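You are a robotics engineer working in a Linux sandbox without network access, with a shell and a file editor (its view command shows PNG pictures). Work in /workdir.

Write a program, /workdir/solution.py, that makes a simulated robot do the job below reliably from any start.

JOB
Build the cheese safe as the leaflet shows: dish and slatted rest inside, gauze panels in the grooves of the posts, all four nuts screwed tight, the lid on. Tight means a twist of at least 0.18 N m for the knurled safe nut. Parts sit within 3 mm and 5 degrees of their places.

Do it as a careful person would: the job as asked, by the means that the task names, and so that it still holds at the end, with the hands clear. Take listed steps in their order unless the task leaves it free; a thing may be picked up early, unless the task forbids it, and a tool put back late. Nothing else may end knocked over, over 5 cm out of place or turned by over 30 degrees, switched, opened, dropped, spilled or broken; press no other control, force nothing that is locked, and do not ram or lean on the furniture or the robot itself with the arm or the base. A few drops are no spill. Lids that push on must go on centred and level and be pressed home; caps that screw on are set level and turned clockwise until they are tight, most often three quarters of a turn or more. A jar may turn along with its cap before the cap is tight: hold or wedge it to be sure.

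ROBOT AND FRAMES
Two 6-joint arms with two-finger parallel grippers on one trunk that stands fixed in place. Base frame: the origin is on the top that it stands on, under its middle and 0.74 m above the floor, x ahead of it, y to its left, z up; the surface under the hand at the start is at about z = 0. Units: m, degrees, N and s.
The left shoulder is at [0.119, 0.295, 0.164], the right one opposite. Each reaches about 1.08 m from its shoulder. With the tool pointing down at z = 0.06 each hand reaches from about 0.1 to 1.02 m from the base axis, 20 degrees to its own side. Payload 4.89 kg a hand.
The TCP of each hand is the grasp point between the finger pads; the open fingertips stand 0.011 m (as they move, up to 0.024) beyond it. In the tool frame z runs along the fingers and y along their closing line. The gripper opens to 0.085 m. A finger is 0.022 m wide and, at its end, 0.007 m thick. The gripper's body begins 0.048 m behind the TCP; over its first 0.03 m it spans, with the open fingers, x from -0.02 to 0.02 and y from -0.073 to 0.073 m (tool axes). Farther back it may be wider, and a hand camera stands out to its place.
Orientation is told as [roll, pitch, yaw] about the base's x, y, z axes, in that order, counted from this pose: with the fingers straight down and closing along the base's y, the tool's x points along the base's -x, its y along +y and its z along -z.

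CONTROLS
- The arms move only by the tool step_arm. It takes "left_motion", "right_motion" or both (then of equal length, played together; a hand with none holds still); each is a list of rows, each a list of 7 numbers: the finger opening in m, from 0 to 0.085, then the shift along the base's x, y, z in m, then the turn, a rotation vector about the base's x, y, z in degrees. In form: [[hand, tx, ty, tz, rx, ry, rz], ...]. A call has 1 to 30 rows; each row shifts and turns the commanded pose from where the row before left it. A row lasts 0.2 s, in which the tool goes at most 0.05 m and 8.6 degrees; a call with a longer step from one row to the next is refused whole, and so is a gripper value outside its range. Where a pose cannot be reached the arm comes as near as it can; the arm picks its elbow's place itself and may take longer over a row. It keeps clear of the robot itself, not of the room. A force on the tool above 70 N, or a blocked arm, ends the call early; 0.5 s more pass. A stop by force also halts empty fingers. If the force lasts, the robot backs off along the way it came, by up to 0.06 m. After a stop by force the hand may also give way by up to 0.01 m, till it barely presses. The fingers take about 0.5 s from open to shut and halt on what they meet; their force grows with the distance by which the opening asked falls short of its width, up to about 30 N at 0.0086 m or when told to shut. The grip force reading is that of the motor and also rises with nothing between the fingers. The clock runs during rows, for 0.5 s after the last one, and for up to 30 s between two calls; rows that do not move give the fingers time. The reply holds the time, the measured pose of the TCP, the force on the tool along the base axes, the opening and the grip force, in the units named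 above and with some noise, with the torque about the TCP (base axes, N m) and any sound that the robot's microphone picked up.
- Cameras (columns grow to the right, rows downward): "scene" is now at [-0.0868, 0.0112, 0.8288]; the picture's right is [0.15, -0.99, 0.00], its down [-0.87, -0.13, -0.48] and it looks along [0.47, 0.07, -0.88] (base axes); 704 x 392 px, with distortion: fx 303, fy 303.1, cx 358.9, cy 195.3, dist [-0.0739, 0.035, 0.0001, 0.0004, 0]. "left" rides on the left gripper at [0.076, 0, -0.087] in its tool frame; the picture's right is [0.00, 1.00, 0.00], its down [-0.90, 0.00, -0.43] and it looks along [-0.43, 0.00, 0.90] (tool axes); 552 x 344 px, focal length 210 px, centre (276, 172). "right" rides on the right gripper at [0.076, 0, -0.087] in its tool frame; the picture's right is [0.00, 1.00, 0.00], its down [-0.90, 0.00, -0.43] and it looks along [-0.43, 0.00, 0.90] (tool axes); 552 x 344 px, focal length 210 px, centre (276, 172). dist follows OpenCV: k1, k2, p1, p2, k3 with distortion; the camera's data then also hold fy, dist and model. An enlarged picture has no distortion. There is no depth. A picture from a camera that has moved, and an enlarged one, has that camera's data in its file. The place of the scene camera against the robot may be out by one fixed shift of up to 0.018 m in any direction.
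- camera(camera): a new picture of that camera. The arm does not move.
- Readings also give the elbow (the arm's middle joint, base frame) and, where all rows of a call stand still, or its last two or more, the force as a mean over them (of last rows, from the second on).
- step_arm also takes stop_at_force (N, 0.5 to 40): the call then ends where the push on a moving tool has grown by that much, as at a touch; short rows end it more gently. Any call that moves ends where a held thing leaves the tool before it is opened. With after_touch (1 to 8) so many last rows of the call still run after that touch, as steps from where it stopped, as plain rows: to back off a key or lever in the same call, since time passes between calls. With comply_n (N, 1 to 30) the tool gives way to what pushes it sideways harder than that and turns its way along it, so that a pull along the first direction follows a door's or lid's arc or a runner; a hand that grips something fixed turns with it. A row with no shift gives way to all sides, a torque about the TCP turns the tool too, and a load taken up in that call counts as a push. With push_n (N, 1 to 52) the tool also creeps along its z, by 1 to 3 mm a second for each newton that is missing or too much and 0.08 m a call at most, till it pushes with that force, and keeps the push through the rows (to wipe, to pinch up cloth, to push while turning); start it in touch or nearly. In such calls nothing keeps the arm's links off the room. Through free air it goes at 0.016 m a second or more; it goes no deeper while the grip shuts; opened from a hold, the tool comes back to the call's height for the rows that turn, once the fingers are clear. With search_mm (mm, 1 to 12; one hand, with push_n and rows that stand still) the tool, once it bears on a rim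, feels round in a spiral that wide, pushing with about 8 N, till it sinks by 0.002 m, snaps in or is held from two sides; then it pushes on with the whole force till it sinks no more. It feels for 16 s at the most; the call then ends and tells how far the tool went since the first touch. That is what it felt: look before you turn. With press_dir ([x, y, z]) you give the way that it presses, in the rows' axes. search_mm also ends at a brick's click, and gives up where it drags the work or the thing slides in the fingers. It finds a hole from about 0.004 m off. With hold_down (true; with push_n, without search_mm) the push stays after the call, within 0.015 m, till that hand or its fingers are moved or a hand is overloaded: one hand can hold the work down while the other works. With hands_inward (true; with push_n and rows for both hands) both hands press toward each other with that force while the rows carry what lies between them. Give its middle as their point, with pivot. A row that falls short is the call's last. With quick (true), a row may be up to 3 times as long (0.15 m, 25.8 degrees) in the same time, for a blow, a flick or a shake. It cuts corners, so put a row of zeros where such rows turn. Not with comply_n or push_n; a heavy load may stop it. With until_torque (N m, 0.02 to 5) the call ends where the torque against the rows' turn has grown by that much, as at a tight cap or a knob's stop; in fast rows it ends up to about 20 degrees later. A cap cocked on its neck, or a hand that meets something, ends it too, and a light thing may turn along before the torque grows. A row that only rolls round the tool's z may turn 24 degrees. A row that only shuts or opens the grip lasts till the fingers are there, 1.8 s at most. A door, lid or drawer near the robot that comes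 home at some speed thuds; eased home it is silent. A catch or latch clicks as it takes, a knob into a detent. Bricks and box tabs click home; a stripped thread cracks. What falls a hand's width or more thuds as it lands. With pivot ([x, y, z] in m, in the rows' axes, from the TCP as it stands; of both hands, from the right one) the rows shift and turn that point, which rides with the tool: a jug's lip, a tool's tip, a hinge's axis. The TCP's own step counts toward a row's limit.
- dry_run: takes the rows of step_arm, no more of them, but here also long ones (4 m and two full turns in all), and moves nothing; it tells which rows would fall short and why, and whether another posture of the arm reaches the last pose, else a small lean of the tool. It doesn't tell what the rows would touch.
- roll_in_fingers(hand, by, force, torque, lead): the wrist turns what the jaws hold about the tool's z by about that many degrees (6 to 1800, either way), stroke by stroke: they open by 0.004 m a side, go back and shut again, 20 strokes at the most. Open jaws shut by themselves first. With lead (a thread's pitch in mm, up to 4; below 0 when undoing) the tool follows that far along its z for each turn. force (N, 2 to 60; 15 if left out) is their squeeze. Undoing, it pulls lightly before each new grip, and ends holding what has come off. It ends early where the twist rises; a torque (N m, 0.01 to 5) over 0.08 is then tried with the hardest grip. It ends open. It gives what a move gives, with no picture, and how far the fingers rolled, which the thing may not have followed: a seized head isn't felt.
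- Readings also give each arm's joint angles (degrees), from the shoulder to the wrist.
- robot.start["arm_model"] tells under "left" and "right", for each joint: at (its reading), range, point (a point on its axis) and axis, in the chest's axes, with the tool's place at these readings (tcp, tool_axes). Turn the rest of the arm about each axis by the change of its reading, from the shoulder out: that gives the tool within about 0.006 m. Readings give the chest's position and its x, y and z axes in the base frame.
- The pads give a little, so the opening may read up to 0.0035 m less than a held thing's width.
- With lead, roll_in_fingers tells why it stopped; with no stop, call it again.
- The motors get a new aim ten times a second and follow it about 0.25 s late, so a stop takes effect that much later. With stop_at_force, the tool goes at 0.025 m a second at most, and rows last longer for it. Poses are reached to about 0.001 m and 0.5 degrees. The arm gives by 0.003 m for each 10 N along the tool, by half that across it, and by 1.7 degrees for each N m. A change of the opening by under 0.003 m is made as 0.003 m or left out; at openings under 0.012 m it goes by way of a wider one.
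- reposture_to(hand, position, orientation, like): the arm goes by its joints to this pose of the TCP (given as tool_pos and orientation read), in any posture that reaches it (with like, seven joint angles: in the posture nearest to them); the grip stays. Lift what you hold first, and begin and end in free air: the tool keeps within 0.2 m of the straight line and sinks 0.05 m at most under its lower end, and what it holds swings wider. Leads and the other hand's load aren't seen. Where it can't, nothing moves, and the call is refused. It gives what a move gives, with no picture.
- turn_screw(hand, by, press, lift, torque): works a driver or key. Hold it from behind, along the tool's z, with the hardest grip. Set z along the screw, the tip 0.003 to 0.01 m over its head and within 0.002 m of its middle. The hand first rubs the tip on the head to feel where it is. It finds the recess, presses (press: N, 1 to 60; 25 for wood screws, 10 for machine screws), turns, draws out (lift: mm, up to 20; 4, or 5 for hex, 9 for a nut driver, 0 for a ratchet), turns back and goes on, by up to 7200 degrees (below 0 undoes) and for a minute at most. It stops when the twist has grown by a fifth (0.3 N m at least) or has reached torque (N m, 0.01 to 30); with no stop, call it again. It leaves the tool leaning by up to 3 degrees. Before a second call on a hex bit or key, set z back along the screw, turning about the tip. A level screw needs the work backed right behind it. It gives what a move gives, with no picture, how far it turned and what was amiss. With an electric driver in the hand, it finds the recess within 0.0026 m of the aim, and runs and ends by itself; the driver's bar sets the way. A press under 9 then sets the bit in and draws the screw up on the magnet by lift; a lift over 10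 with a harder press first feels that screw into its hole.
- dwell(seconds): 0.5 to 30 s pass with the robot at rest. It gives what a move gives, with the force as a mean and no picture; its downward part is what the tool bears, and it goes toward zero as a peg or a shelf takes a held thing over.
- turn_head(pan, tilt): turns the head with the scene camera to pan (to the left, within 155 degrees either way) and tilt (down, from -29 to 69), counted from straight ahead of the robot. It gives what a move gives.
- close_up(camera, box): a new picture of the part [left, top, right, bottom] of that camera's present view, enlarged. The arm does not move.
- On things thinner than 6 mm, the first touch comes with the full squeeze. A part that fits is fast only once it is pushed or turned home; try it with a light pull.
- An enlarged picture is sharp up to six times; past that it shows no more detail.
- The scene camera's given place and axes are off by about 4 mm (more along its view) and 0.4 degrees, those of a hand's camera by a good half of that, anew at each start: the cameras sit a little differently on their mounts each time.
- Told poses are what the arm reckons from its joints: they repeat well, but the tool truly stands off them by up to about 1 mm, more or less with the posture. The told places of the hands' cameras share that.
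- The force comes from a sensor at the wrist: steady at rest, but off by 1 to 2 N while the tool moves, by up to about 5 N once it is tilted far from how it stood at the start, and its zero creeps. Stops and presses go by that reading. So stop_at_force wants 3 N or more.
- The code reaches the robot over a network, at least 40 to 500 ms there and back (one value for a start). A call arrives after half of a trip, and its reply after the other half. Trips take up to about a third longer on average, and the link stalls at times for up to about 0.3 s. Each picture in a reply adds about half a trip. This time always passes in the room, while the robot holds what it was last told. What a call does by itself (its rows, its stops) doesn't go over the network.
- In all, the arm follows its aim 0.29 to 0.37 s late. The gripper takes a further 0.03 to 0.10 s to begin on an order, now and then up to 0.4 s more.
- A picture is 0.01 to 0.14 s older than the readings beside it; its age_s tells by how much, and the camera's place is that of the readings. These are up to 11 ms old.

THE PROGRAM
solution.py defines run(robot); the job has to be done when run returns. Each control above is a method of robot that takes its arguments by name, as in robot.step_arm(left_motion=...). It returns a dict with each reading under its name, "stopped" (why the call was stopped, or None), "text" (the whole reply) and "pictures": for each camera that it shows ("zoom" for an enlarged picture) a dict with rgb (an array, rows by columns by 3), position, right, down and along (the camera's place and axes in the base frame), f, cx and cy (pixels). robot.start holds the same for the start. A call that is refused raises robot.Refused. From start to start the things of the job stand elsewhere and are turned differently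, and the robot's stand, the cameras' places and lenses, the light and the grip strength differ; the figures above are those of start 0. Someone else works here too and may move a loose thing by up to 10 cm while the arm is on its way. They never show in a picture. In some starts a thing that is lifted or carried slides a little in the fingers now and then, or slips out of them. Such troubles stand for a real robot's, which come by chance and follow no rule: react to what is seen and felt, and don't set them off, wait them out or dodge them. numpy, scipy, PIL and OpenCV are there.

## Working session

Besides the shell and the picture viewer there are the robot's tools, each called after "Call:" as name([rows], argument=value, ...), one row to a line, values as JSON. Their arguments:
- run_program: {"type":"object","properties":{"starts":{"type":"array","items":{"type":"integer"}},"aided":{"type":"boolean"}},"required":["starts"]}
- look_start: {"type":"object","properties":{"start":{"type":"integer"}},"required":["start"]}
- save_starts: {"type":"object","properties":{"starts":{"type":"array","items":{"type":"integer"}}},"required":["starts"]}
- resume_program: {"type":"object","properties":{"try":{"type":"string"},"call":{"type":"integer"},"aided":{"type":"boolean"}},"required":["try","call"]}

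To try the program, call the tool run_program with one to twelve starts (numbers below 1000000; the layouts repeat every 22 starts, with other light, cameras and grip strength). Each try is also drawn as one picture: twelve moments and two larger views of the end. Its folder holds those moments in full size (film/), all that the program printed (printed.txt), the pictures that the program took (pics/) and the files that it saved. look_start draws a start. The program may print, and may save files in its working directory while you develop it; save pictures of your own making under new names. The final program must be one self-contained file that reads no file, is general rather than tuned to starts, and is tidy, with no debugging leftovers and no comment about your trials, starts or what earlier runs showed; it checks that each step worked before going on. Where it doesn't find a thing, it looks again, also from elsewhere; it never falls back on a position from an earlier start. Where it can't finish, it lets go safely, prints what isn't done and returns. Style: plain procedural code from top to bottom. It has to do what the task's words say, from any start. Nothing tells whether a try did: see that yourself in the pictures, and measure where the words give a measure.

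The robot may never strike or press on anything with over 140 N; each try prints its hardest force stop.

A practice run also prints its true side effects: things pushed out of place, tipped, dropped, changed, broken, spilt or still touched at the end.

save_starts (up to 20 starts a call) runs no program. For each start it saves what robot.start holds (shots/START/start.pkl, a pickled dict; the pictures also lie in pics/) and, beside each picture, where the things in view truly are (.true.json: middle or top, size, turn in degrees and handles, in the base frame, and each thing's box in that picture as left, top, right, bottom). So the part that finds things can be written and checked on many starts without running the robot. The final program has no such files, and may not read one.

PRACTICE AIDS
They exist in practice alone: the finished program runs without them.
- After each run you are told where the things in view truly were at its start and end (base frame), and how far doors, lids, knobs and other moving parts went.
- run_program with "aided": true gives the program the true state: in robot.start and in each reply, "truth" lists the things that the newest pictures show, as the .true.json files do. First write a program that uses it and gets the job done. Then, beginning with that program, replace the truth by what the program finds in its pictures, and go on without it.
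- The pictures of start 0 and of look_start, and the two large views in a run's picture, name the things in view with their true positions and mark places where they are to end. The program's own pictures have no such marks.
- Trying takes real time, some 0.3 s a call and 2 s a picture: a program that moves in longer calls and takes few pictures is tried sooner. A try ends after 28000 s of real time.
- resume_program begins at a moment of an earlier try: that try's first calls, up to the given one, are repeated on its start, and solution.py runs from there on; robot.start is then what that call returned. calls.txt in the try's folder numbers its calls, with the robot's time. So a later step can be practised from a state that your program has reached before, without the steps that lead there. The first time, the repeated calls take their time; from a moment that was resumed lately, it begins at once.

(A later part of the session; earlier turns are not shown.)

```bash
cd /workdir && cat src/a_head.py src/b_shapes.py
```

```text
"""Builds the cheese safe: dish, rest, posts, panels, top frame, nuts and lid, in the leaflet's order.

Every part is found and measured with the hand cameras by fitting its known edges to the pictures.
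Poses are 4 x 4 matrices in the base frame; lengths are in metres and angles in degrees.
"""
import functools
import heapq
import itertools

import cv2
import numpy as np
from scipy.spatial.transform import Rotation

HANDS = ("left", "right")
OTHER = {"left": "right", "right": "left"}
SIDE = {"left": 1.0, "right": -1.0}
X, Y, Z = np.eye(3)
DOWN = np.diag([-1.0, 1.0, -1.0])
OPEN = 0.085
PATIENCE = 700.0  # seconds for one part

# The state of the job: the robot, its last readings, and the things as they were last seen.
now = {}
things = {}


class Trouble(Exception):
    """A step could not be done."""


class Missed(Trouble):
    """The fingers did not get a part."""


class Stuck(Trouble):
    """No hand can take a part as it lies."""


def in_time():
    return now["reply"]["clock"] < now["deadline"]


# ---------------------------------------------------------------- poses

def unit(v):
    v = np.asarray(v, float)
    return v / np.maximum(np.linalg.norm(v, axis=-1, keepdims=True), 1e-12)


def turn(vector):
    return Rotation.from_rotvec(np.asarray(vector, float), degrees=True).as_matrix()


def turn_vector(R):
    return Rotation.from_matrix(R).as_rotvec(degrees=True)


def pose(position=(0, 0, 0), R=None, yaw=0.0):
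    T = np.eye(4)
    T[:3, :3] = turn(yaw * Z) if R is None else R
    T[:3, 3] = position
    return T


def inverse(T):
    return pose(-T[:3, :3].T @ T[:3, 3], T[:3, :3].T)


def apply(T, points):
    return np.asarray(points, float) @ T[:3, :3].T + T[:3, 3]


def shifted(T, by):
    return pose(T[:3, 3] + by, T[:3, :3])


def raised(T, by):
    return shifted(T, by * Z)


def wrap(angle, period=360.0):
    return (angle + period / 2) % period - period / 2


def yaw_of(T):
    return np.degrees(np.arctan2(T[1, 0], T[0, 0]))


def tilt_of(T):
    return np.degrees(np.arccos(np.clip(T[2, 2], -1, 1)))


def swing(a, b):
    """The shortest turn that takes the direction a to b."""
    axis = np.cross(a, b)
    if np.linalg.norm(axis) < 1e-9:
        axis = np.cross(a, Y if abs(a[1]) < 0.9 else X)
    return turn(unit(axis) * np.degrees(np.arctan2(np.linalg.norm(np.cross(a, b)), np.dot(a, b))))


def pointing(yaw, lean=0.0):
    """Tool axes for fingers down; a positive lean moves the wrist away from the camera's side."""
    return turn(yaw * Z) @ turn(lean * Y) @ DOWN


def apart(A, B):
    """The distance and the angle between two poses."""
    return np.linalg.norm(A[:3, 3] - B[:3, 3]), np.linalg.norm(turn_vector(A[:3, :3] @ B[:3, :3].T))


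# ---------------------------------------------------------------- the parts of the kit
# A part's origin is the middle of its underside. Its solids are boxes and upright cylinders; its
# edges are what the cameras fit: straight lines, level rings, and the outlines of round barrels.

BASE_TOP, SEAT, PANEL_SEAT, ROD_TOP = 0.020, 0.015, 0.021, 0.159
CORNERS = [(0.095, 0.062), (-0.095, 0.062), (-0.095, -0.062), (0.095, -0.062)]
POST_H, PANEL_H, FRAME_H, NUT_H, DISH_H, REST_H = 0.116, 0.109, 0.012, 0.017, 0.019, 0.044
LID_PLUG, TRAY_TOP = 0.009, 0.008
PITCH, NUT_REST, STROKE, TWISTS = 0.001, 0.0053, 310.0, (0.28, 0.28, 0.25, 0.22, 0.21)
PANELS, ROUND = ("long", "short"), ("dish", "nut")


def box(x, y, hx, hy, z0, z1):
    return [x, y, (z0 + z1) / 2, hx, hy, (z1 - z0) / 2, 0]


def cylinder(x, y, radius, z0, z1):
    return [x, y, (z0 + z1) / 2, radius, radius, (z1 - z0) / 2, 1]


def outline(points):
    return [(points[i - 1], points[i]) for i in range(len(points))]


def rectangle(x, y, hx, hy, z):
    return outline([(x + a * hx, y + b * hy, z) for a, b in ((1, 1), (-1, 1), (-1, -1), (1, -1))])


def box_edges(x, y, hx, hy, z0, z1):
    uprights = [((x + a * hx, y + b * hy, z0), (x + a * hx, y + b * hy, z1)) for a in (-1, 1) for b in (-1, 1)]
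    return rectangle(x, y, hx, hy, z0) + rectangle(x, y, hx, hy, z1) + uprights


def skin(solids, count=160):
    """Points scattered over the faces of these solids."""
    chance = np.random.default_rng(0)
    solids = np.array(solids, float)
    areas = solids[:, [4, 3, 3]] * solids[:, [5, 5, 4]] * (1, 1, 3)
    which, axis = np.divmod(chance.choice(areas.size, count, p=areas.ravel() / areas.sum()), 3)
    local = chance.uniform(-0.8, 0.8, (count, 3))
    local[np.arange(count), axis] = chance.choice((-1, 1), count)
    is_round = solids[which, 6] > 0
    local[is_round, :2] = unit(local[is_round, :2]) * np.where(axis[is_round] == 2, 0.65, 1.0)[:, None]
    return solids[which, :3] + local * solids[which, 3:6]


def shape(solids, lines=(), rings=(), barrels=(), spacing=0.003, colour=None, painted=None):
    points, tangents = [np.zeros((0, 3))], [np.zeros((0, 3))]
    for a, b in lines:
        a, b = np.array(a), np.array(b)
        length = np.linalg.norm(b - a)
        count = int(np.clip(length / spacing, 3, 24))
        margin = min(0.0015 / length, 0.3)
        points.append(a + np.linspace(margin, 1 - margin, count)[:, None] * (b - a))
        tangents.append(np.tile(unit(b - a), (count, 1)))
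    for x, y, radius, z in rings:
        a = np.linspace(0, 2 * np.pi, int(np.clip(2 * np.pi * radius / spacing, 16, 48)), endpoint=False)
        points.append(np.c_[x + radius * np.cos(a), y + radius * np.sin(a), 0 * a + z])
        tangents.append(np.c_[-np.sin(a), np.cos(a), 0 * a])
    return {"solids": np.array(solids, float), "points": np.vstack(points), "tangents": np.vstack(tangents),
            "barrels": list(barrels), "colour": colour, "faces": skin(painted or solids)}


def merged(parts):
    """One shape of several parts that stand square to each other; the first of them gives its colour."""
    solids, points, tangents, barrels, faces = [], [], [], [], []
    for kind, T in parts:
        model = SHAPES[kind]
        sizes = model["solids"][:, [4, 3, 5, 6] if abs(T[0, 1]) > 0.7 else [3, 4, 5, 6]]
        solids.append(np.c_[apply(T, model["solids"][:, :3]), sizes])
        points.append(apply(T, model["points"]))
        tangents.append(model["tangents"] @ T[:3, :3].T)
        barrels += [(x + T[0, 3], y + T[1, 3], r, z0 + T[2, 3], z1 + T[2, 3]) for x, y, r, z0, z1 in model["barrels"]]
        if model["colour"] == SHAPES[parts[0][0]]["colour"]:
            faces.append(apply(T, model["faces"]))
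    return {"solids": np.vstack(solids), "points": np.vstack(points), "tangents": np.vstack(tangents),
            "barrels": barrels, "colour": SHAPES[parts[0][0]]["colour"], "faces": np.vstack(faces)}


def base_shape():
    lines = rectangle(0, 0, 0.1148, 0.0818, BASE_TOP - 0.0003)
    for x, y in CORNERS:
        lines += rectangle(x, y, 0.0126, 0.0126, BASE_TOP)
    for x in (-0.068, 0.068):
        lines += rectangle(x, 0, 0.0055, 0.0446, BASE_TOP)
    rods = [cylinder(x, y, 0.003, SEAT, ROD_TOP) for x, y in CORNERS]
    plate = [box(0, 0, 0.115, 0.082, 0, BASE_TOP)]
    return shape(plate + rods, lines, [(0, 0, 0.0216, BASE_TOP)], [(x, y, 0.003, 0.10, 0.153) for x, y in CORNERS],
                 spacing=0.004, colour="wood", painted=plate)


def dish_shape():
    rims = [cylinder(radius * np.cos(a), radius * np.sin(a), 0.0008, z, z + 0.0005)
            for a in np.arange(24) * np.pi / 12 for radius, z in ((0.0196, DISH_H - 0.0005), (0.016, 0))]
    return shape([cylinder(0, 0, 0.021, 0, DISH_H)], rings=[(0, 0, 0.0208, DISH_H - 0.0003), (0, 0, 0.0177, DISH_H), (0, 0, 0.0205, 0.001)],
                 barrels=[(0, 0, 0.021, 0.003, 0.016)], spacing=0.002, colour="white", painted=rims)


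def rest_shape():
    solids, lines = [], []
    for y in (0, -0.036, 0.036):
        solids.append(box(0, y, 0.078, 0.009, 0.036, REST_H))
        lines += box_edges(0, y, 0.0778, 0.0089, 0.0362, REST_H - 0.0002)
    for x in (-0.068, 0.068):
        solids.append(box(x, 0, 0.005, 0.044, 0, 0.036))
        lines += box_edges(x, 0, 0.0049, 0.0438, 0.0002, 0.0358)
    return shape(solids, lines, spacing=0.004, colour="wood")


def post_shape():
    """The grooves face along +x and +y."""
    w, g, d = 0.0118, 0.0035, 0.007
    plan = [(-w, -w), (w, -w), (w, -g), (d, -g), (d, g), (w, g), (w, w), (g, w), (g, d), (-g, d), (-g, w), (-w, w)]
    lines = outline([(x, y, POST_H - 0.0003) for x, y in plan])
    lines += [(a, b) for a, b in outline([(x, y, 0.0003) for x, y in plan]) if w in np.abs(np.add(a, b) / 2)]
    lines += [((x, y, 0.002), (x, y, POST_H - 0.002)) for x, y in plan if w in (abs(x), abs(y))]
    return shape([box(0, 0, 0.012, 0.012, 0, POST_H)], lines, [(0, 0, 0.0036, POST_H)], spacing=0.0015, colour="wood")


def panel_shape(length):
    h, stile, rail = length / 2, 0.016, 0.014
    lines = box_edges(0, 0, h - 0.0002, 0.003, 0.0002, PANEL_H - 0.0002)
    for y in (-0.003, 0.003):
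        lines += outline([(h - stile, y, rail), (stile - h, y, rail), (stile - h, y, PANEL_H - rail), (h - stile, y, PANEL_H - rail)])
    bars = [box(s * (h - stile / 2), 0, stile / 2, 0.003, 0, PANEL_H) for s in (-1, 1)]
    bars += [box(0, 0, h, 0.003, z, z + rail) for z in (0, PANEL_H - rail)]
    return shape([box(0, 0, h, 0.003, 0, PANEL_H)], lines, colour="green", painted=bars)


def frame_shape():
    solids = [box(0, y, 0.113, 0.0175, 0, FRAME_H) for y in (-0.0625, 0.0625)]
    solids += [box(x, 0, 0.019, 0.045, 0, FRAME_H) for x in (-0.094, 0.094)]
    lines = box_edges(0, 0, 0.1128, 0.0798, 0.0002, FRAME_H - 0.0002) + box_edges(0, 0, 0.075, 0.045, 0, FRAME_H)
    return shape(solids, lines, [(x, y, 0.0036, FRAME_H) for x, y in CORNERS], spacing=0.004, colour="wood")


def nut_shape():
    rings = [(0.0124, NUT_H), (0.0131, 0.0159), (0.0131, 0.0055), (0.0085, 0), (0.0043, NUT_H), (0.0043, 0)]
    nut = shape([cylinder(0, 0, 0.0133, 0.005, NUT_H), cylinder(0, 0, 0.0085, 0, 0.005)], rings=[(0, 0, *ring) for ring in rings],
                barrels=[(0, 0, 0.0134, 0.0065, 0.015), (0, 0, 0.0085, 0.0008, 0.0035)], spacing=0.0015, colour="brass")
    nut["knurls"] = [(0.0134 * np.cos(a), 0.0134 * np.sin(a), z) for a in np.arange(16) * np.pi / 8 for z in (0.009, 0.013)]
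    return nut


def lid_shape():
    plate, plug = box(0, 0, 0.081, 0.051, LID_PLUG, 0.014), box(0, 0, 0.074, 0.044, 0, LID_PLUG)
    knob = [cylinder(0, 0, 0.013, 0.028, 0.044), cylinder(0, 0, 0.008, 0.014, 0.028)]
    return shape([plate, plug] + knob, box_edges(0, 0, 0.0808, 0.0508, LID_PLUG + 0.0002, 0.0138), [(0, 0, 0.011, 0.014)],
                 [(0, 0, 0.013, 0.030, 0.040)], spacing=0.004, colour="green", painted=[plate])


SHAPES = {
    "base": base_shape(), "dish": dish_shape(), "rest": rest_shape(), "post": post_shape(), "long": panel_shape(0.175),
    "short": panel_shape(0.109), "frame": frame_shape(), "nut": nut_shape(), "lid": lid_shape(),
    "tray": shape([box(0, 0, 0.14, 0.135, 0, TRAY_TOP)]),
    "leaflet": shape([box(0.025 * k, 0, 0.0125, 0.22, 0, 0.036 * (k + 1)) for k in range(8)]),
    "beyond": shape([box(x + 0.25, y - 0.6, 0.25, 0.6, 0.1, 0.155) for x, y in ((0, 0.25), (0.015, 0.32), (0.04, 0.41), (0.075, 0.6))]),
    "table": shape([box(0.35, 0, 0.6, 1.0, -0.1, 0)]),
    "mast": shape([cylinder(0, 0, 0.075, 0, 0.9)]),
}

# The parts that are the same when they are turned over, and that turn.
OVERTURNS = {"post": pose(POST_H * Z, turn(180 * unit(X + Y))), "long": pose(PANEL_H * Z, turn(180 * X)),
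             "short": pose(PANEL_H * Z, turn(180 * X)), "frame": pose(FRAME_H * Z, turn(180 * X))}
NUT_TURNED_OVER = pose((NUT_H + 0.005) * Z, turn(180 * X))

# How the panels and posts stand in their rack.
RACK = [("long", pose((x, 0, TRAY_TOP), yaw=90)) for x in (0.045, 0.11)]
RACK += [("short", pose((-0.025, y, TRAY_TOP), yaw=90)) for y in (-0.069, 0.069)]
RACK += [("post", pose((-0.105, y, TRAY_TOP), yaw=90)) for y in (-0.099, -0.033, 0.033, 0.099)]
SHAPES["rack"] = merged(RACK)
SHAPES["stand"] = shape([*SHAPES["tray"]["solids"]]
                        + [box(T[0, 3] + x, T[1, 3], 0.003, 0.035, 0, 0.018) for _, T in RACK[:4] for x in (-0.0066, 0.0066)]
                        + [box(-0.105 + x, 0, 0.0027, 0.122, 0, 0.02) for x in (-0.0153, 0.0153)]
                        + [box(-0.105, y, 0.018, 0.02, 0, 0.02) for y in (-0.066, 0, 0.066)])


def note(name, kind, T):
    things[name] = {"kind": kind, "pose": T}
```

```bash
cd /workdir && cat src/c_arm.py
```

```text
# ---------------------------------------------------------------- the arms' shape and clearance

WRIST, OFFSET, UPPER, FORE, SHOULDER_Z = 0.2423, 0.134, 0.425, 0.392, 0.164
ROLL_LIMIT, MARGIN = 171.0, 0.016
BRUSHED, LEEWAYS = ("post", "long", "short", "mast", "cloth"), (0.0, 0.004, 0.009)
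WATCH = {"left": (70, 60), "right": (-48, -60)}


def tip_reach(width):
    """How far the fingertips stand beyond the TCP at this opening."""
    return 0.0244 - 0.0572 * (1 - np.sqrt(1 - (width / 0.1144 - 0.087) ** 2))


def posture(hand, T):
    """Where the arm's joints stand for this tool pose, or None when it is out of reach."""
    side, foot = SIDE[hand], now["foot"][hand]
    wrist = T[:3, 3] - WRIST * T[:3, 2]
    span = np.hypot(*(wrist - foot)[:2])
    if span < OFFSET + 0.012:
        return None
    pan = np.arctan2(wrist[1] - foot[1], wrist[0] - foot[0]) + side * np.arcsin(OFFSET / span)
    out, across = np.array([np.cos(pan), np.sin(pan), 0]), np.array([-np.sin(pan), np.cos(pan), 0])
    link = np.cross(T[:3, 2], across)
    if np.linalg.norm(link) < 0.3:
        return None
    link = unit(link)
    heel = wrist - 0.1 * link
    r, h = (heel - foot) @ out, heel[2] - SHOULDER_Z
    reach = np.hypot(r, h)
    if not 0.15 < reach < 0.80:
        return None
    lift = np.arctan2(h, r) + np.arccos((UPPER ** 2 + reach ** 2 - FORE ** 2) / (2 * UPPER * reach))
    if not -15 < np.degrees(lift) < 170:
        return None
    shoulder = foot + SHOULDER_Z * Z
    return {"pan": np.degrees(pan), "inward": -side * across, "shoulder": shoulder, "wrist": wrist, "heel": heel,
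            "elbow": shoulder + UPPER * (np.cos(lift) * out + np.sin(lift) * Z),
            "roll": np.degrees(np.arctan2(-link @ T[:3, 1], -link @ T[:3, 0]))}


def beads(a, b, radius, count):
    """Spheres in a row, each as x, y, z and radius."""
    return np.c_[np.linspace(a, b, count), np.full(count, radius)]


@functools.cache
def hand_spheres(width):
    tip, w = tip_reach(width), width / 2
    spheres = [beads((0, 0, -0.24), (0, 0, -0.12), 0.041, 6), beads((0, -0.02, -0.085), (0, 0.02, -0.085), 0.026, 3),
               beads((0, -0.008, -0.066), (0, 0.008, -0.066), 0.02, 2), beads((-0.045, 0, -0.103), (0.08, 0, -0.1), 0.021, 6)]
    for s in (-1, 1):
        for x in (-0.0075, 0, 0.0075):
            spheres.append(beads((x, s * (w + 0.0035), tip - 0.0035), (x, s * (w + 0.0035), tip - 0.009), 0.0037, 2))
        for x in (-0.005, 0.005):
            spheres.append(beads((x, s * (w + 0.0063), tip - 0.012), (x, s * (w + 0.0063), tip - 0.04), 0.0068, 5))
            spheres.append(beads((x, s * (w + 0.018), tip - 0.052), (x, s * (0.054 + 0.1 * w), -0.058 - 0.5 * w), 0.013, 4))
    return np.vstack(spheres)


def moved(T, spheres):
    return np.c_[apply(T, spheres[:, :3]), spheres[:, 3]]


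def arm_spheres(p):
    """The shoulder with the upper arm, and the rest of the arm up to the wrist."""
    s, e, n = p["shoulder"], p["elbow"], p["inward"]
    upper = [beads(s, s + 0.155 * n, 0.062, 7), beads(s + 0.138 * n, e + 0.138 * n, 0.052, 12),
             beads(s - 0.12 * Z, s - 0.04 * Z, 0.072, 3)]
    end = p["heel"] - 0.127 * n
    lower = [beads(e + 0.15 * n, e, 0.062, 4), beads(e, end + 0.036 * unit(end - e), 0.043, 13),
             beads(p["heel"] - 0.15 * n, p["heel"], 0.044, 5), beads(p["heel"], p["wrist"], 0.046, 4)]
    return np.vstack(upper), np.vstack(lower)


def part_spheres(kind):
    """Spheres that fill a part's solids."""
    spheres = []
    for solid in SHAPES[kind]["solids"]:
        radius = min(solid[3:6].min(), 0.012)
        half = solid[3:6] - radius
        axes = [np.linspace(-h, h, int(np.ceil(2 * h / 0.016)) + 1) for h in half]
        grid = np.stack(np.meshgrid(*axes), -1).reshape(-1, 3)
        if solid[6]:
            grid[:, :2] *= np.minimum(half[0] / (np.hypot(grid[:, :1], grid[:, 1:2]) + 1e-9), 1)
        spheres.append(np.c_[grid + solid[:3], np.full(len(grid), radius)])
    return np.vstack(spheres)


def sphere_gap(a, b):
    return (np.linalg.norm(a[:, None, :3] - b[None, :, :3], axis=2) - a[:, 3:] - b[:, 3]).min()


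def placed(solids, T):
    """Solids at a pose: their axes, middles, half sizes, and which of them are round."""
    return np.tile(T[:3, :3], (len(solids), 1, 1)), apply(T, solids[:, :3]), solids[:, 3:6], solids[:, 6] > 0


def joined(each):
    return [np.concatenate(column) for column in zip(placed(np.zeros((0, 7)), np.eye(4)), *each)]


def solids_of(names, leeway=0.0):
    """The solids of these things; those that may be brushed are made smaller by the leeway."""
    parts = [(things[name]["kind"], things[name]["pose"]) for name in names]
    return joined([placed(SHAPES[kind]["solids"] - (kind in BRUSHED) * leeway * np.array([0, 0, 0, 1, 1, 1, 0]), T) for kind, T in parts])


def solid_gap(spheres, solids):
    axes, middle, half, is_round = solids
    if not len(middle):
        return 1.0
    local = np.abs((spheres[None, :, :3] - middle[:, None]) @ axes)
    local[is_round, :, 0] = np.hypot(local[is_round, :, 0], local[is_round, :, 1])
    local[is_round, :, 1] = -1
    out = local - half[:, None]
    return (np.linalg.norm(np.maximum(out, 0), axis=2) + np.minimum(out.max(2), 0) - spheres[:, 3]).min()


def clearance(hand, poses, width=None, ignore=(), load=True):
    """The least gap between the arm, with what it holds, and everything else, over these poses."""
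    held = now["held"][hand]
    solids = solids_of([n for n in things if n not in [*ignore, *(h and h["name"] for h in now["held"].values())]], now["leeway"])
    mine = hand_spheres(now["width"][hand] if width is None else width)
    cargo = moved(held["pose"], part_spheres(things[held["name"]]["kind"])) if held and load else np.zeros((0, 4))
    other = OTHER[hand]
    others = moved(tool(other), hand_spheres(OPEN))
    if posture(other, tool(other)):
        others = np.vstack([others, *arm_spheres(posture(other, tool(other)))])
    least = 1.0
    for T in poses:
        p = posture(hand, T)
        if p is None or abs(p["roll"]) > ROLL_LIMIT:
            return -1.0
        upper, lower = arm_spheres(p)
        end = moved(T, np.vstack([mine, cargo]))
        everything = np.vstack([upper[:-3], lower, end])
        least = min(least, solid_gap(everything, solids), sphere_gap(end, upper) - 0.005,
                    sphere_gap(everything, others) - 0.02)
        if least < -0.02:
            break
    return least


# ---------------------------------------------------------------- moving

def take_in(reply):
    if "left_tool_pos" in reply:
        now["reply"] = reply
        for hand, held in now["held"].items():
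            if held:
                things[held["name"]]["pose"] = tool(hand) @ held["pose"]
    return reply


def tool(hand):
    reply = now["reply"]
    R = Rotation.from_euler("xyz", reply[hand + "_orientation"], degrees=True).as_matrix()
    return pose(reply[hand + "_tool_pos"], R @ DOWN)


def opening(hand):
    return now["reply"][hand + "_grip_width"]


def force(hand):
    return np.array(now["reply"][hand + "_force"])


def is_holding(hand):
    held = now["held"][hand]
    return held is not None and abs(opening(hand) + 0.0008 - held["width"]) < 0.0035


def rows_for(hand, poses):
    """The rows that take the tool through these poses, from where it stands."""
    return [[now["grip"][hand], *(B[:3, 3] - A[:3, 3]).tolist(), *turn_vector(B[:3, :3] @ A[:3, :3].T).tolist()]
            for A, B in zip([tool(hand)] + poses, poses)]


def send(hand, poses, still=2, **options):
    """Plays the poses as rows. Returns False when the call was stopped."""
    rows = rows_for(hand, poses) + [[now["grip"][hand], 0, 0, 0, 0, 0, 0]] * still
    for first in range(0, len(rows), 30):
        stopped = take_in(now["robot"].step_arm(**{hand + "_motion": rows[first:first + 30]}, **options))["stopped"]
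        if now["held"][hand] and not is_holding(hand):
            name, now["held"][hand] = now["held"][hand]["name"], None
            log("SLIP", name, state(hand), stopped and stopped[:60], now["reply"].get("sound"))
            raise Trouble("the %s slipped out of the fingers" % name)
        if stopped:
            log("STOP", stopped[:90] if "as was asked" in stopped else "HARD " + stopped, state(hand), now["reply"].get("sound") or "")
            return False
    return True


def paced(curve, step, angle, ease=True):
    """Poses along a curve on 0 to 1, at most this far apart, with a soft start and end."""
    marks = np.linspace(0, 1, 13)
    probes = [curve(t) for t in marks]
    cost = [max(d / step, a / angle, 1e-9) for d, a in (apart(A, B) for A, B in zip(probes, probes[1:]))]
    total = np.r_[0, np.cumsum(cost)]
    count = int(np.ceil(total[-1]))
    weights = [0.5] + [1.0] * (count - 1) + [0.5] if ease and total[-1] > 0.5 else [1.0] * count
    return [curve(t) for t in np.interp(np.cumsum(weights) / sum(weights) * total[-1], total, marks)]


def line(A, B, step=0.04, angle=7.5, ease=True):
    spin = turn_vector(B[:3, :3] @ A[:3, :3].T)
    return paced(lambda t: pose(A[:3, 3] + t * (B[:3, 3] - A[:3, 3]), turn(t * spin) @ A[:3, :3]), step, angle, ease)


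def arc(hand, A, B):
    """The way from A to B round the arm's foot, turning the hand the way that its last joint allows."""
    foot, ends = now["foot"][hand], []
    for T in (A, B):
        p = posture(hand, T)
        if p is None:
            return None
        upright = swing(T[:3, 2], -Z) @ T[:3, :3] @ DOWN
        guess = p["pan"] + p["roll"]
        yaw = guess + wrap(yaw_of(upright) - guess)
        x, y, _ = p["wrist"] - foot
        ends.append(np.r_[np.hypot(x, y), np.arctan2(y, x), T[2, 3], yaw, turn_vector(turn(-yaw * Z) @ T[:3, :3] @ DOWN)])

    def curve(t):
        v = ends[0] + t * (ends[1] - ends[0])
        R = turn(v[3] * Z) @ turn(v[4:]) @ DOWN
        place = foot + v[0] * np.array([np.cos(v[1]), np.sin(v[1]), 0]) + WRIST * R[:, 2]
        return pose((place[0], place[1], v[2]), R)
    return paced(curve, 0.045, 8.2)


def shortfall(hand, way, ends, enough):
    """By how much a way misses its margin; near a cramped end the margin is no wider than the room there."""
    worst, least = 0.0, min([0.009] + [room - 0.002 for _, room in ends])
    halves = [pose((P[:3, 3] + Q[:3, 3]) / 2, turn(turn_vector(Q[:3, :3] @ P[:3, :3].T) / 2) @ P[:3, :3]) for P, Q in zip(way, way[1:])]
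    for T in way[::-1] + halves:
        margin = min([MARGIN] + [room - 0.002 + 0.25 * np.hypot(*(T - end)[:2, 3]) for end, room in ends])
        room = clearance(hand, [T])
        worst = max(worst, margin - room if room > least else 1.0)
        if worst > enough:
            break
    return worst


def route(hand, goal, start=None):
    """The lowest clear way to the goal: up, across and down. None when there is none."""
    start = tool(hand) if start is None else start
    if clearance(hand, [goal]) < 0:
        return None
    ends = [(T, clearance(hand, [T]) - now["leeway"]) for T in (start, goal)]
    low = min(start[2, 3], goal[2, 3])
    heights = [(start[2, 3], goal[2, 3])] + [(max(z, start[2, 3]), max(z, goal[2, 3])) for z in np.arange(low + 0.04, 0.5, 0.04)]
    best = (MARGIN, None)
    for za, zb in heights:
        A, B = raised(start, za - start[2, 3]), raised(goal, zb - goal[2, 3])
        across = arc(hand, A, B)
        if across is not None:
            way = (line(start, A) if za > start[2, 3] else []) + across + (line(B, goal) if zb > goal[2, 3] else [])
            best = min(best, (shortfall(hand, [start] + way, ends, best[0]), way), key=lambda b: b[0])
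            if best[0] <= 0:
                break
    return best[1]


def detour(hand, goal):
    """A way to the goal through a pose in the open, for where there is no plain one. None when there is none."""
    for pan, (reach, height) in itertools.product((0, -25, 25), ((0.42, 0.3), (0.34, 0.16))):
        between = pose(now["foot"][hand] + turn(pan * Z) @ (reach, -SIDE[hand] * OFFSET, height), pointing(pan))
        second = route(hand, goal, between)
        first = second and route(hand, between)
        if first:
            return first + second
    return None


def is_taken(hand, way):
    """Whether the robot itself would take this way to its end."""
    way = way[::-1][::len(way) // 28 + 1][::-1]
    return "fall short" not in now["robot"].dry_run(**{hand + "_motion": rows_for(hand, way)})["text"]


def give_leeway():
    """Lets the arms pass closer to things from now on. Returns False when they may come no closer."""
    before, now["leeway"] = now["leeway"], min((leeway for leeway in LEEWAYS if leeway > now["leeway"]), default=LEEWAYS[-1])
    log("LEEWAY", now["leeway"])
    return now["leeway"] > before


def travel(hand, goal, way=None):
    way = way or route(hand, goal) or detour(hand, goal)
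    while way is None:
        if not give_leeway():
            raise Trouble("the %s arm has no clear way" % hand)
        way = route(hand, goal) or detour(hand, goal)
    arrived = send(hand, way)
    distance, angle = apart(tool(hand), goal)
    if not arrived or distance > 0.006 or angle > 2.5:
        raise Trouble("the %s arm did not arrive" % hand)


def creep(hand, goal, step=0.001, limit=4.0):
    """Moves in a straight line. Returns False where the tool touched something on the way."""
    return send(hand, line(tool(hand), goal, step, 1.0, ease=False), stop_at_force=limit)


def lift_clear(hand):
    """Raises the hand, and what it holds, straight up until it is free of everything."""
    heights = np.arange(0.035, 0.2, 0.02)
    rise = next((h for h in heights if clearance(hand, [raised(tool(hand), h)]) > 0.002), heights[0])
    creep(hand, raised(tool(hand), rise), 0.005, 15.0)


def straighten(hand):
    """Brings an arm that stands with its shoulder or elbow turned over into the posture that all ways are planned for."""
    for pan, reach, height in itertools.product((0, 25, -25, 50), (0.36, 0.26), (0.42, 0.5)):
        p = posture(hand, tool(hand))
        if p and np.linalg.norm(p["elbow"] - now["reply"][hand + "_elbow"]) < 0.1:
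            return
        place = now["foot"][hand] + turn(pan * Z) @ (reach, -SIDE[hand] * OFFSET, height)
        like = [-SIDE[hand] * pan, 0, 0, 90, 90, 90, -SIDE[hand] * pan]
        try:
            take_in(now["robot"].reposture_to(hand=hand, position=place.tolist(), orientation=[0, 0, 0], like=like))
        except now["robot"].Refused:
            continue
    raise Trouble("the %s arm stands turned over" % hand)


def site():
    """The free ground between the trays, where both arms reach all of the safe."""
    return np.array([0.41, (things["rack"]["pose"][1, 3] + things["tray"]["pose"][1, 3]) / 2, 0])


def park(hand):
    """Takes an arm out of the other's way; where it can, so that its camera watches the site from the side."""
    goals = [viewpoint(site() + 0.15 * Z, 0.44, yaw, 52) for yaw in WATCH[hand]]
    goals += [pose((0.5, site()[1] + SIDE[hand] * aside, 0.37), DOWN) for aside in (0.4, 0.35, 0.3, 0.25, 0.2, 0.15)]
    for goal in goals:
        way = clearance(hand, [goal]) > 0.015 and route(hand, goal)
        if way and is_taken(hand, way):
            return travel(hand, goal, way)


def work_with(hand):
    if now["working"] != hand:
        park(OTHER[hand])
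        now["working"] = hand


def set_grip(hand, width):
    now["grip"][hand] = float(np.clip(width, 0, OPEN))
    send(hand, [], still=1)
    now["width"][hand] = opening(hand)


def begin(robot):
    things.clear()
    SHAPES["safe"] = SHAPES["base"]
    now.clear()
    now.update(robot=robot, reply=robot.start, held=dict.fromkeys(HANDS), grip=dict.fromkeys(HANDS, OPEN),
               width=dict.fromkeys(HANDS, OPEN), mount={hand: np.eye(4) for hand in HANDS}, built={}, working=None, leeway=0.0)
    now.update({"first seen": {}, "missed": 0, "deadline": PATIENCE, "chance": np.random.default_rng(0)})
    chest = np.array(robot.start["chest position"]) * (1, 1, 0)
    now["foot"] = {hand: chest + robot.start["arm_model"][hand]["point"][0] for hand in HANDS}
    note("mast", "mast", pose(chest - 0.02 * X))
    note("table", "table", np.eye(4))
```

```bash
cd /workdir && cat src/e_find.py; cat lg.sh; cat exp/drop.py exp/p3.py
```

```text
# ---------------------------------------------------------------- looking

TABLE = (0.0, 0.75, -0.6, 0.72)
GOOD = 0.36

# For each kind: the height that it usually stands at, how far it may then lean, and the turns that look different.
STANDS = {
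    "safe": (0.0, 0.15, range(0, 180, 3)), "dish": (0.004, 10.0, [0]), "rest": (0.004, 4.0, range(0, 180, 4)),
    "post": (TRAY_TOP, 1.0, range(0, 360, 10)), "long": (TRAY_TOP, 1.0, range(0, 180, 3)),
    "short": (TRAY_TOP, 1.0, range(0, 180, 3)), "frame": (0.018, 0.5, range(0, 180, 3)),
    "lid": (TRAY_TOP, 1.0, range(0, 180, 3)), "nut": (0.004, 6.0, [0]), "rack": (0.0, 0.15, range(0, 360, 3)),
}


def angle_between(a, b):
    return np.degrees(np.arccos(np.clip(unit(a) @ unit(b), -1, 1)))


def view_is_free(hand, T, target, ignore):
    eye = (T @ CAMERA)[:3, 3]
    arms = [p for p in (posture(hand, T), posture(OTHER[hand], tool(OTHER[hand]))) if p]
    spheres = np.vstack([np.vstack(arm_spheres(p)) for p in arms] + [moved(tool(OTHER[hand]), hand_spheres(OPEN))])
    others = solids_of([name for name in things if name not in ignore])
    return sphere_gap(beads(target, eye, 0.01, 12)[:-3], spheres) > 0 and not hidden(eye, target[None], others)[0]


def look_at(hand, target, distance, earlier=(), ignore=(), face=None):
    """Brings a hand's camera to where it sees the target: from another side than in the earlier pictures, and a face not edge-on."""
    roll, options = posture(hand, tool(hand))["roll"], []
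    for farther, lean, yaw in itertools.product((0, 0.05), (10, -12, 34, 52), range(-180, 180, 20)):
        T = viewpoint(target, distance + farther, yaw, lean)
        p, ray = posture(hand, T), (T @ CAMERA)[:3, 3] - target
        if p and all(angle_between(ray, camera_of(pic)[:3, 3] - target) > 21 for pic in earlier):
            cost = abs(p["roll"] - roll) / 120 + abs(p["roll"]) / 300 + abs(lean - 10) / 40 + 30 * farther
            edge_on = 0.0 if face is None else max(0.35 - abs(unit(ray) @ face), 0)
            options.append((cost + 6 * edge_on + 5 * (not view_is_free(hand, T, target, ignore)), T))
    for _, T in sorted(options, key=lambda option: option[0]):
        way = clearance(hand, [T]) > 0.015 and route(hand, T)
        if way and is_taken(hand, way):
            return send(hand, way)
    return False


def fits(kind, T, pics, slack, ignore=(), **options):
    """The part's pose in the pictures and how sure that is, which is less where the colour is not the part's."""
    T, share = fit(kind, T, pics, slack, ignore=ignore, **options)
    colour = max(colour_share(kind, T, pic, ignore) for pic in pics)
    log("   fit", kind, show(T), "share %.2f" % share, now.get("weak"), "colour %.2f" % colour, "zoom %.1f" % (pics[-1]["f"] / FOCAL))
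    return T, share * min(0.6 + 0.7 * colour, 1.0)


def slack_of(kind, shift, lean):
    """How far the pose of a part that stands about upright may be off."""
    spin = 0.001 if kind in ROUND else min(np.degrees(shift / np.abs(SHAPES[kind]["points"][:, 0]).max()), 6)
    return shift, shift, min(shift, 0.0006 + 0.0006 * lean), lean, 0.1 if kind in PANELS else lean, spin


def measure(hand, name, shift):
    """Fits a thing in a close picture near its known pose. Returns the picture, or None when the thing is not there."""
    kind, T = things[name]["kind"], things[name]["pose"]
    pic = picture(hand, bounds(kind, T, 0.004 + 2 * shift))
    slack = slack_of(kind, shift, 0.7 if kind in ROUND else STANDS[kind][1]) if tilt_of(T) < 5 else (0.0012,) * 3 + (0.7,) * 3
    T, share = fits(kind, T, [pic], slack, [name], axes=T[:3, :3])
    if share < GOOD:
        return None
    things[name]["pose"] = T
    return pic


def spot(hand, kind, pic, area):
    """Searches an area of a picture for an upright thing and checks the best matches in close pictures."""
    height, lean, yaws = STANDS[kind]
    slack = (0.003,) * 3 + slack_of(kind, 0.003, lean)[3:]
    matches = [fits(kind, T, [pic], slack) for T in search(kind, pic, area, pose(height * Z), yaws)]
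    for T, share in sorted(matches, key=lambda match: -match[1]):
        if share > 0.7 * GOOD:
            close = picture(hand, bounds(kind, T, 0.012))
            T, share = fits(kind, T, [close], slack)
            if share > GOOD + 0.05:
                now["first seen"][kind] = close
                return note(kind, kind, T)


def area_round(place, radius):
    return (max(place[0] - radius, TABLE[0]), min(place[0] + radius, TABLE[1]),
            max(place[1] - radius, TABLE[2]), min(place[1] + radius, TABLE[3]))


def two_views(hand, name, kind, place, radius, distance, face=None):
    """Pictures a place from two sides."""
    corners, pics = place + (radius + 0.8 * size_of(kind)) * np.array(list(itertools.product((-1, 1), (-1, 1), (-0.3, 0.3)))), []
    for _ in range(2):
        if look_at(hand, place, distance, pics, [name], face):
            pics.append(picture(hand, corners))
    return pics


def look_alikes(kind, T):
    """A pose of a part, and the other poses that are easily taken for it."""
    middle = pose(middle_of(kind, np.eye(4)))
    spins = {"post": [90 * Z, 180 * Z, 270 * Z], "short": [90 * Y], "dish": [180 * X]}.get(kind, [])
    poses = [T] + [T @ middle @ pose(R=turn(spin)) @ inverse(middle) for spin in spins]
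    if kind == "nut":
        poses.append(T @ NUT_TURNED_OVER)
        poses += [pose(middle_of(kind, T), turn(yaw * Z) @ turn(90 * Y)) @ inverse(middle) for yaw in range(0, 360, 30)]
    return poses


def identify(name, kind, pics, starts):
    """The likeliest pose of a part near these first guesses, any way up, and how sure that is."""
    apart_from = [other for other in things if other not in (name, "cloth", "furniture") and not (things[other]["kind"] == kind == "nut")]
    options, others = [], solids_of(apart_from)
    for T in starts:
        if kind == "nut" and len(options) > 2 and max(option[1] for option in options) > 0.56:
            break
        for shift, lean in ((0.003, 7) if kind == "nut" else (0.002, 5), (0.002, 2)):
            T, share = fits(kind, T, pics, (shift,) * 3 + (lean,) * 3, [name])
        gap = solid_gap(moved(T, part_spheres(kind)), others)
        share *= gap > -0.03
        log("option", show(T), "%.2f gap %.1f" % (share, gap * 1e3))
        options.append((share - 25 * np.clip(abs(gap), 0.0015, 0.005), share, T))
    _, share, T = max(options, key=lambda option: option[0])
    if kind in OVERTURNS and T[2, 2] < 0:
        T = T @ OVERTURNS[kind]
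    if kind in ROUND:
        T[:3, :3] = turn(np.degrees(np.arctan2(T[1, 2], T[0, 2])) * Z) @ turn(tilt_of(T) * Y)
    if tilt_of(T) < (18 if kind in ROUND else 4):
        level = pose(middle_of(kind, T), yaw=yaw_of(T)) @ pose(-middle_of(kind, np.eye(4)))
        level, level_share = fits(kind, level, pics, (0.002,) * 3 + (0.01, 0.01, 1), [name])
        T, share = (level, level_share) if level_share > share - 0.04 else (T, share)
    log("inspected", name, len(pics), show(T), "%.2f" % share, "hunt", now["hunt"].round(2))
    built = [middle_of(kind, things["safe"]["pose"] @ there) for other, there in now["built"].values() if other == kind]
    return T, share * all(np.linalg.norm(middle_of(kind, T) - middle) > 0.015 for middle in built)


def confirm(hand, name):
    """Looks closely at a thing that is thought to lie at its noted place, and forgets it when it is not there."""
    kind, T = things[name]["kind"], things[name]["pose"]
    for _ in range(2):
        place, share = middle_of(kind, T), 0.0
        pics = two_views(hand, name, kind, place, 0.02, 0.135 + 1.3 * size_of(kind), T[:3, 1] if kind in PANELS else None)
        keep_pics(name, pics, now.get("keep"), place, 0.02)  # dev
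        if pics:
            noted = [T @ pose(R=turn(lean * X)) for lean in ((0, -7, 7) if kind in PANELS else (0,))]
            T, share = identify(name, kind, pics, noted + look_alikes(kind, hunt(kind, pics, place, 0.02, [name])[0]))
        if not 0.8 * GOOD < share < 0.55 or np.linalg.norm(middle_of(kind, T) - place) < 0.02:
            break
    if share < GOOD + 0.06:
        del things[name]
        return False
    for other in [n for n in things if things[n]["kind"] == kind and np.linalg.norm(middle_of(kind, things[n]["pose"]) - middle_of(kind, T)) < 0.015]:
        del things[other]
    note(name, kind, T)
    return True


def guesses(name, kind, pics, place):
    """Poses round a place at which these pictures may show a part, the likeliest first."""
    spots = [spot for pic in pics for spot in brass_spots(pic, area_round(place, 0.2))] if kind == "nut" else []
    log("spots", np.round(spots, 3).tolist())
    twice = [(a + b) / 2 for a, b in itertools.combinations(spots, 2) if np.linalg.norm(a - b) < 0.02]
    once = [a for a in spots if all(np.linalg.norm(a - b) > 0.02 for b in twice)]
    keep_pics(name, pics, now.get("keep"), place, 0.13)  # dev
    hunted = [identify(name, kind, pics, look_alikes(kind, T)[:4]) for T in hunt(kind, pics, place, 0.13, [name])] if pics else []
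    likely = [T for T, share in sorted(hunted, key=lambda match: -match[1])[:2] if share > 0.8 * GOOD]
    return [pose(spot * (1, 1, 0)) for spot in twice] + likely + [pose(spot * (1, 1, 0)) for spot in once[:2]]


def locate(name, kind, near):
    """Looks for a thing round a place, and then over the table in ever wider circles."""
    things.pop(name, None)
    near = np.array([near[0], near[1], 0.03])
    cells = [np.array([x, y, 0.03]) for x in (0.12, 0.32, 0.52) for y in np.arange(-0.48, 0.7, 0.2)]
    cells = [cell for cell in sorted(cells, key=lambda cell: np.linalg.norm(cell - near)) if np.linalg.norm(cell - near) < 0.5]
    for place in [near] + cells:
        if not in_time():
            break
        if now["working"] is None or SIDE[now["working"]] * place[1] < -0.12 and not any(now["held"].values()):
            work_with("left" if place[1] > 0 else "right")
        for T in guesses(name, kind, two_views(now["working"], name, kind, place, 0.13, 0.33), place):
            note(name, kind, T)
            if confirm(now["working"], name):
                return
    raise Trouble("the %s was not found" % name)


def lookout(hand, target):
    """A high tool pose from which the camera sees the target, with the arm's first joint as it stands."""
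    wrist = now["foot"][hand] + turn(posture(hand, tool(hand))["pan"] * Z) @ (0.38, -SIDE[hand] * OFFSET, 0.63)
    R = DOWN
    for _ in range(4):
        eye = wrist + R @ (CAMERA[:3, 3] + WRIST * Z)
        R = swing(DOWN @ CAMERA[:3, :3] @ unit([0, -0.25, 1]), unit(target - eye)) @ DOWN
    return pose(wrist + WRIST * R[:, 2], R)


def survey(hand, wanted, area):
    """Looks over an area from above, without swinging the shoulder across things that are not yet known."""
    middle = np.array([area[0] + area[1], area[2] + area[3], 0.06]) / 2
    for offset in ((0, 0, 0), (-0.12, 0, 0), (0.12, 0, 0), (0, 0.15, 0), (0, -0.15, 0)):
        send(hand, arc(hand, tool(hand), lookout(hand, middle + offset)) or [])
        pic = picture(hand)
        for name in wanted:
            if name not in things:
                spot(hand, name, pic, area)
        if all(name in things for name in wanted):
            return pic
    raise Trouble("the %s was not found" % " and the ".join(name for name in wanted if name not in things))


def note_cloth(pic):
    """Notes a heap of blue cloth as a hill of cylinders, so that the arms keep off it."""
    cell = 0.004
    grid, uv, shown = ground_grid(pic, TABLE[:2] + (TABLE[2] - 0.15, 0.0), 0.02, cell)
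    mask = np.uint8((sample(likeness(pic, "blue"), uv) > 0.15) & shown)
    count, labels, sizes, _ = cv2.connectedComponentsWithStats(cv2.morphologyEx(mask, cv2.MORPH_CLOSE, np.ones((5, 5))))
    heaps = [k for k in range(1, count) if sizes[k, 4] * cell ** 2 > 0.008]
    if not heaps:
        return
    rim = max(cv2.findContours(np.uint8(labels == max(heaps, key=lambda k: sizes[k, 4])), cv2.RETR_EXTERNAL, cv2.CHAIN_APPROX_NONE)[0], key=len)
    depth = cv2.distanceTransform(cv2.drawContours(0 * mask, [rim], 0, 1, -1), cv2.DIST_L2, 5) * cell
    solids = []
    for inset, height in ((0.004, 0.03), (0.025, 0.065), (0.045, 0.10), (0.06, 0.13)):
        left = depth - inset
        for _ in range(6 if inset < 0.01 else 2):
            i, j = np.unravel_index(left.argmax(), left.shape)
            if left[i, j] > 0.004:
                solids.append(cylinder(*grid[i, j, :2], left[i, j], 0, height))
                left = cv2.circle(left, (int(j), int(i)), int(left[i, j] / cell), 0, -1)
    SHAPES["cloth"] = shape(solids)
    note("cloth", "cloth", np.eye(4))


def brass_spots(pic, area):
    """The middles of the nut-sized brass patches that a picture shows in the area, but for those of known things."""
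    cell = 0.0015
    grid, uv, shown = ground_grid(pic, area, 0.013, cell)
    brass = np.float32((sample(likeness(pic, "brass") - likeness(pic, "wood"), uv) > 0.1) & shown)
    disc = cv2.getStructuringElement(cv2.MORPH_ELLIPSE, (17, 17))
    filled, spots = cv2.filter2D(brass, -1, disc / disc.sum()), []
    while filled.max() > 0.35 and len(spots) < 8:
        i, j = np.unravel_index(filled.argmax(), filled.shape)
        near = np.linalg.norm(grid - grid[i, j], axis=2) < 0.018
        spots.append(grid[near & (brass > 0)].mean(0))
        filled[np.linalg.norm(grid - spots[-1], axis=2) < 0.023] = 0
    known = solids_of([name for name in things if things[name]["kind"] in ("nut", "safe")])
    return [spot for spot in spots if not hidden(camera_of(pic)[:3, 3], spot[None], known)[0]]


def calibrate(hand):
    """Finds how the camera sits on its hand, from views of the base with the hand rolled, and from a touch on it."""
    above, pics = things["safe"]["pose"][:3, 3] + 0.25 * Z, []
    pan = posture(hand, pose(above, DOWN))["pan"]
    for roll in (-120, 120, 0):
        T = pose(above, pointing(pan + roll))
        way = route(hand, T)
        if way:
            travel(hand, T, way)
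            pic = picture(hand, bounds("safe", things["safe"]["pose"], 0.012))
            seen, share = fits("safe", things["safe"]["pose"], [pic], (0.004,) * 3 + (0.3, 0.3, 2.0), ["safe"])
            if share > GOOD:
                things["safe"]["pose"] = seen
                pics.append(pic)
    if len(pics) < 2:
        raise Trouble("the %s camera has no good view of the base" % hand)
    base, _ = fits("safe", things["safe"]["pose"], pics, (0.003, 0.003, 0.002, 0.1, 0.1, 1.0), ["safe"], calibrate=True)
    things["safe"]["pose"] = base
    touches = [base @ pose((0.042 * side, 0, BASE_TOP + tip_reach(0)), pointing(yaw)) for side in (1, -1) for yaw in (90, -90)]
    touch = max(touches, key=lambda T: min(clearance(hand, [raised(T, h) for h in (0.01, 0.08, 0.15)], 0.0), 0.012) - apart(T, tool(hand))[1] / 1e5)
    set_grip(hand, 0.0)
    travel(hand, raised(touch, 0.018))
    if creep(hand, raised(touch, -0.015)):
        raise Trouble("the %s hand did not feel the base" % hand)
    error = tool(hand)[2, 3] - touch[2, 3]
    send(hand, line(tool(hand), raised(touch, 0.15), 0.03), still=0)
    if abs(error) > 0.014:
        raise Trouble("the %s hand felt the base at a wrong height" % hand)
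    things["safe"]["pose"] = raised(base, error)
    now["mount"][hand] = inverse(CAMERA) @ pose(-error * Z) @ CAMERA @ now["mount"][hand]
    log("mount", hand, show(now["mount"][hand]), len(pics), "touch error %.1f" % (error * 1e3), show(things["safe"]["pose"]))


#!/bin/bash
# lg.sh run start [from-pattern] : log without the fit lines
grep -v '   fit ' runs/$1_start$2/log.txt | sed -E -e 's/stopped in row/row/; s/the force on the tool changed by as much as was asked; *(the *)?[a-z]*/touch/; s/ w 0\.0([0-9]{3}) g [0-9]+/ w\1/' ${NT:+-e 's/tool \[[^]]*\] //'} | awk -v p="$3" 'p==""||f||$0~p{f=1;print}' | grep -v -E '^  +[A-Za-z^~]|^Trace|^$' | cut -c1-${W:-200}
# practice harness: lets parts fall on purpose to exercise the recovery
RNG = [None]
LEFT = {}
WORD = {"post": "post", "nut": "nut", "long": "long", "short": "short", "dish": "dish", "rest": "rest", "lid": "lid", "frame": "frame"}
HOME = {}
NEAR = [0.55]
_line_up, _locate = line_up, locate
def drop(hand, goal):
    rng, held = RNG[0], now["held"][hand]
    name = held["name"]; way = None
    HOME[name] = things[name]["from"]
    if rng.random() < NEAR[0]:
        G = shifted(HOME[name], (rng.normal() * 0.001, rng.normal() * 0.001, rng.uniform(0.025, 0.16))) @ inverse(held["pose"])
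        way = clearance(hand, [G]) > 0 and route(hand, G)
    if not way:
        way = route(hand, goal) or detour(hand, goal) or [tool(hand)] * 3
        way = way[:max(2, int(len(way) * rng.uniform(0.15, 0.9)))]
    rows = rows_for(hand, way)
    for r in rows[-1:]: r[0] = opening(hand) + 0.006
    rows.append([rows[-1][0], 0, 0, 0, 0, 0, 0])
    for i in range(0, len(rows), 30): take_in(now["robot"].step_arm(**{hand + "_motion": rows[i:i + 30]}))
    now["held"][hand] = None; now["grip"][hand] = rows[-1][0]
    log("DROPPED", name, show(things[name]["pose"]))
    raise Trouble("dropped")
class Done(Exception): pass
FAKE = set()
def line_up(hand, place, height):
    name = now["held"][hand]["name"]; kind = things[name]["kind"]
    LEFT.setdefault(name, DROPS.get(kind, 0))
    if LEFT[name] > 0:
        LEFT[name] -= 1
        drop(hand, aim(hand, place, height + 0.012))
    if kind in FAKE:
        put_down(hand); raise Done()
    _line_up(hand, place, height)
def locate(name, kind, near):
    try: _locate(name, kind, near)
    finally:
        m = middle_of(kind, things[name]["pose"]) if name in things else near
        L = sorted([t for t in now.get("truth") or [] if WORD.get(kind, "base") in t["name"]], key=lambda t: np.linalg.norm(np.array(t["centre"]) - m))
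        log("LOCATED" if name in things else "LOST", name, np.round(m, 3), "tilt %.0f" % (tilt_of(things[name]["pose"]) if name in things else -1), "TRUE", [(t["centre"], t["yaw"], t["tilt"]) for t in L[:1]])
def attempt(kind):
    try: install(kind)
    except Done: log("FAKE DONE", kind)
    except Trouble as t:
        log("GAVE UP", kind, t); checkpoint("gave up")
        for h in HANDS:
            if now["held"][h]: lift_clear(h); put_down(h)
TRIES = 16
def start(robot):
    robot = Counting(robot); begin(robot); now["keep"] = True
    RNG[0] = np.random.default_rng(int(abs(robot.start["left_tool_pos"][0] + robot.start["right_tool_pos"][1]) * 1e4))
    get_ready(); checkpoint("ready")
DROPS = {}
LIMIT = 640
_set_in = set_in
def set_in(name):
    if now["reply"]["clock"] > LIMIT: raise Done()
    if things[name]["kind"] not in PANELS and LEFT.get(name) == 0 and tilt_of(things[name]["pose"]) < 5: raise Done()
    return _set_in(name)
def flip(kind):
    rng = RNG[0]; name = next_part(kind)
    for tilt in (122, 115, 105):
        places = [raised(p, 0.03) for p in spare_places(name, [turn(s * tilt * Y) for s in (1, -1)])]
        hand, k = take_for(name, places, 0.02)
        if hand: break
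    else:
        log("NO FLIP", kind); return
    travel(hand, places[k] @ inverse(now["held"][hand]["pose"]))
    now["held"][hand] = None; set_grip(hand, opening(hand) + 0.01)
    log("DROPPED flipped", tilt, name, show(things[name]["pose"]))
    regain(name); find_again(name)
    for n in [n for n in things if things[n]["kind"] == kind and n != name]: ASIDE[n] = 1
    LEFT[name] = 0; FIRST[:] = [name]
    attempt(kind); ASIDE.clear()
ASIDE, FIRST = {}, []
_next_part = next_part
def next_part(kind, passed=()):
    if FIRST: return FIRST.pop()
    if passed and ASIDE: return None
    return _next_part(kind, passed)
def run(robot):
    def body():
        start(robot); rng = RNG[0]
        FAKE.update(STEPS)
        items = ["flip nut", str(rng.choice(["flip dish", "flip dish", "flip rest", "frame", "lid"])), str(rng.choice(["long", "long", "short"])), "frame", "lid", "flip nut"]
        for item in items:
            if now["reply"]["clock"] > LIMIT - 110: break
            log("MODE", item); LEFT.clear(); DROPS.clear(); now.update(leeway=0.0, missed=0)
            try:
                if item[:4] == "flip": flip(item[5:])
                else:
                    DROPS[item] = 1; NEAR[0] = 0.9 if item in PANELS else 0.4; attempt(item)
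            except Exception as t:
                log("HARNESS", traceback.format_exc())
                for h in HANDS:
                    if now["held"][h]: lift_clear(h); put_down(h)
    guarded(body)
```

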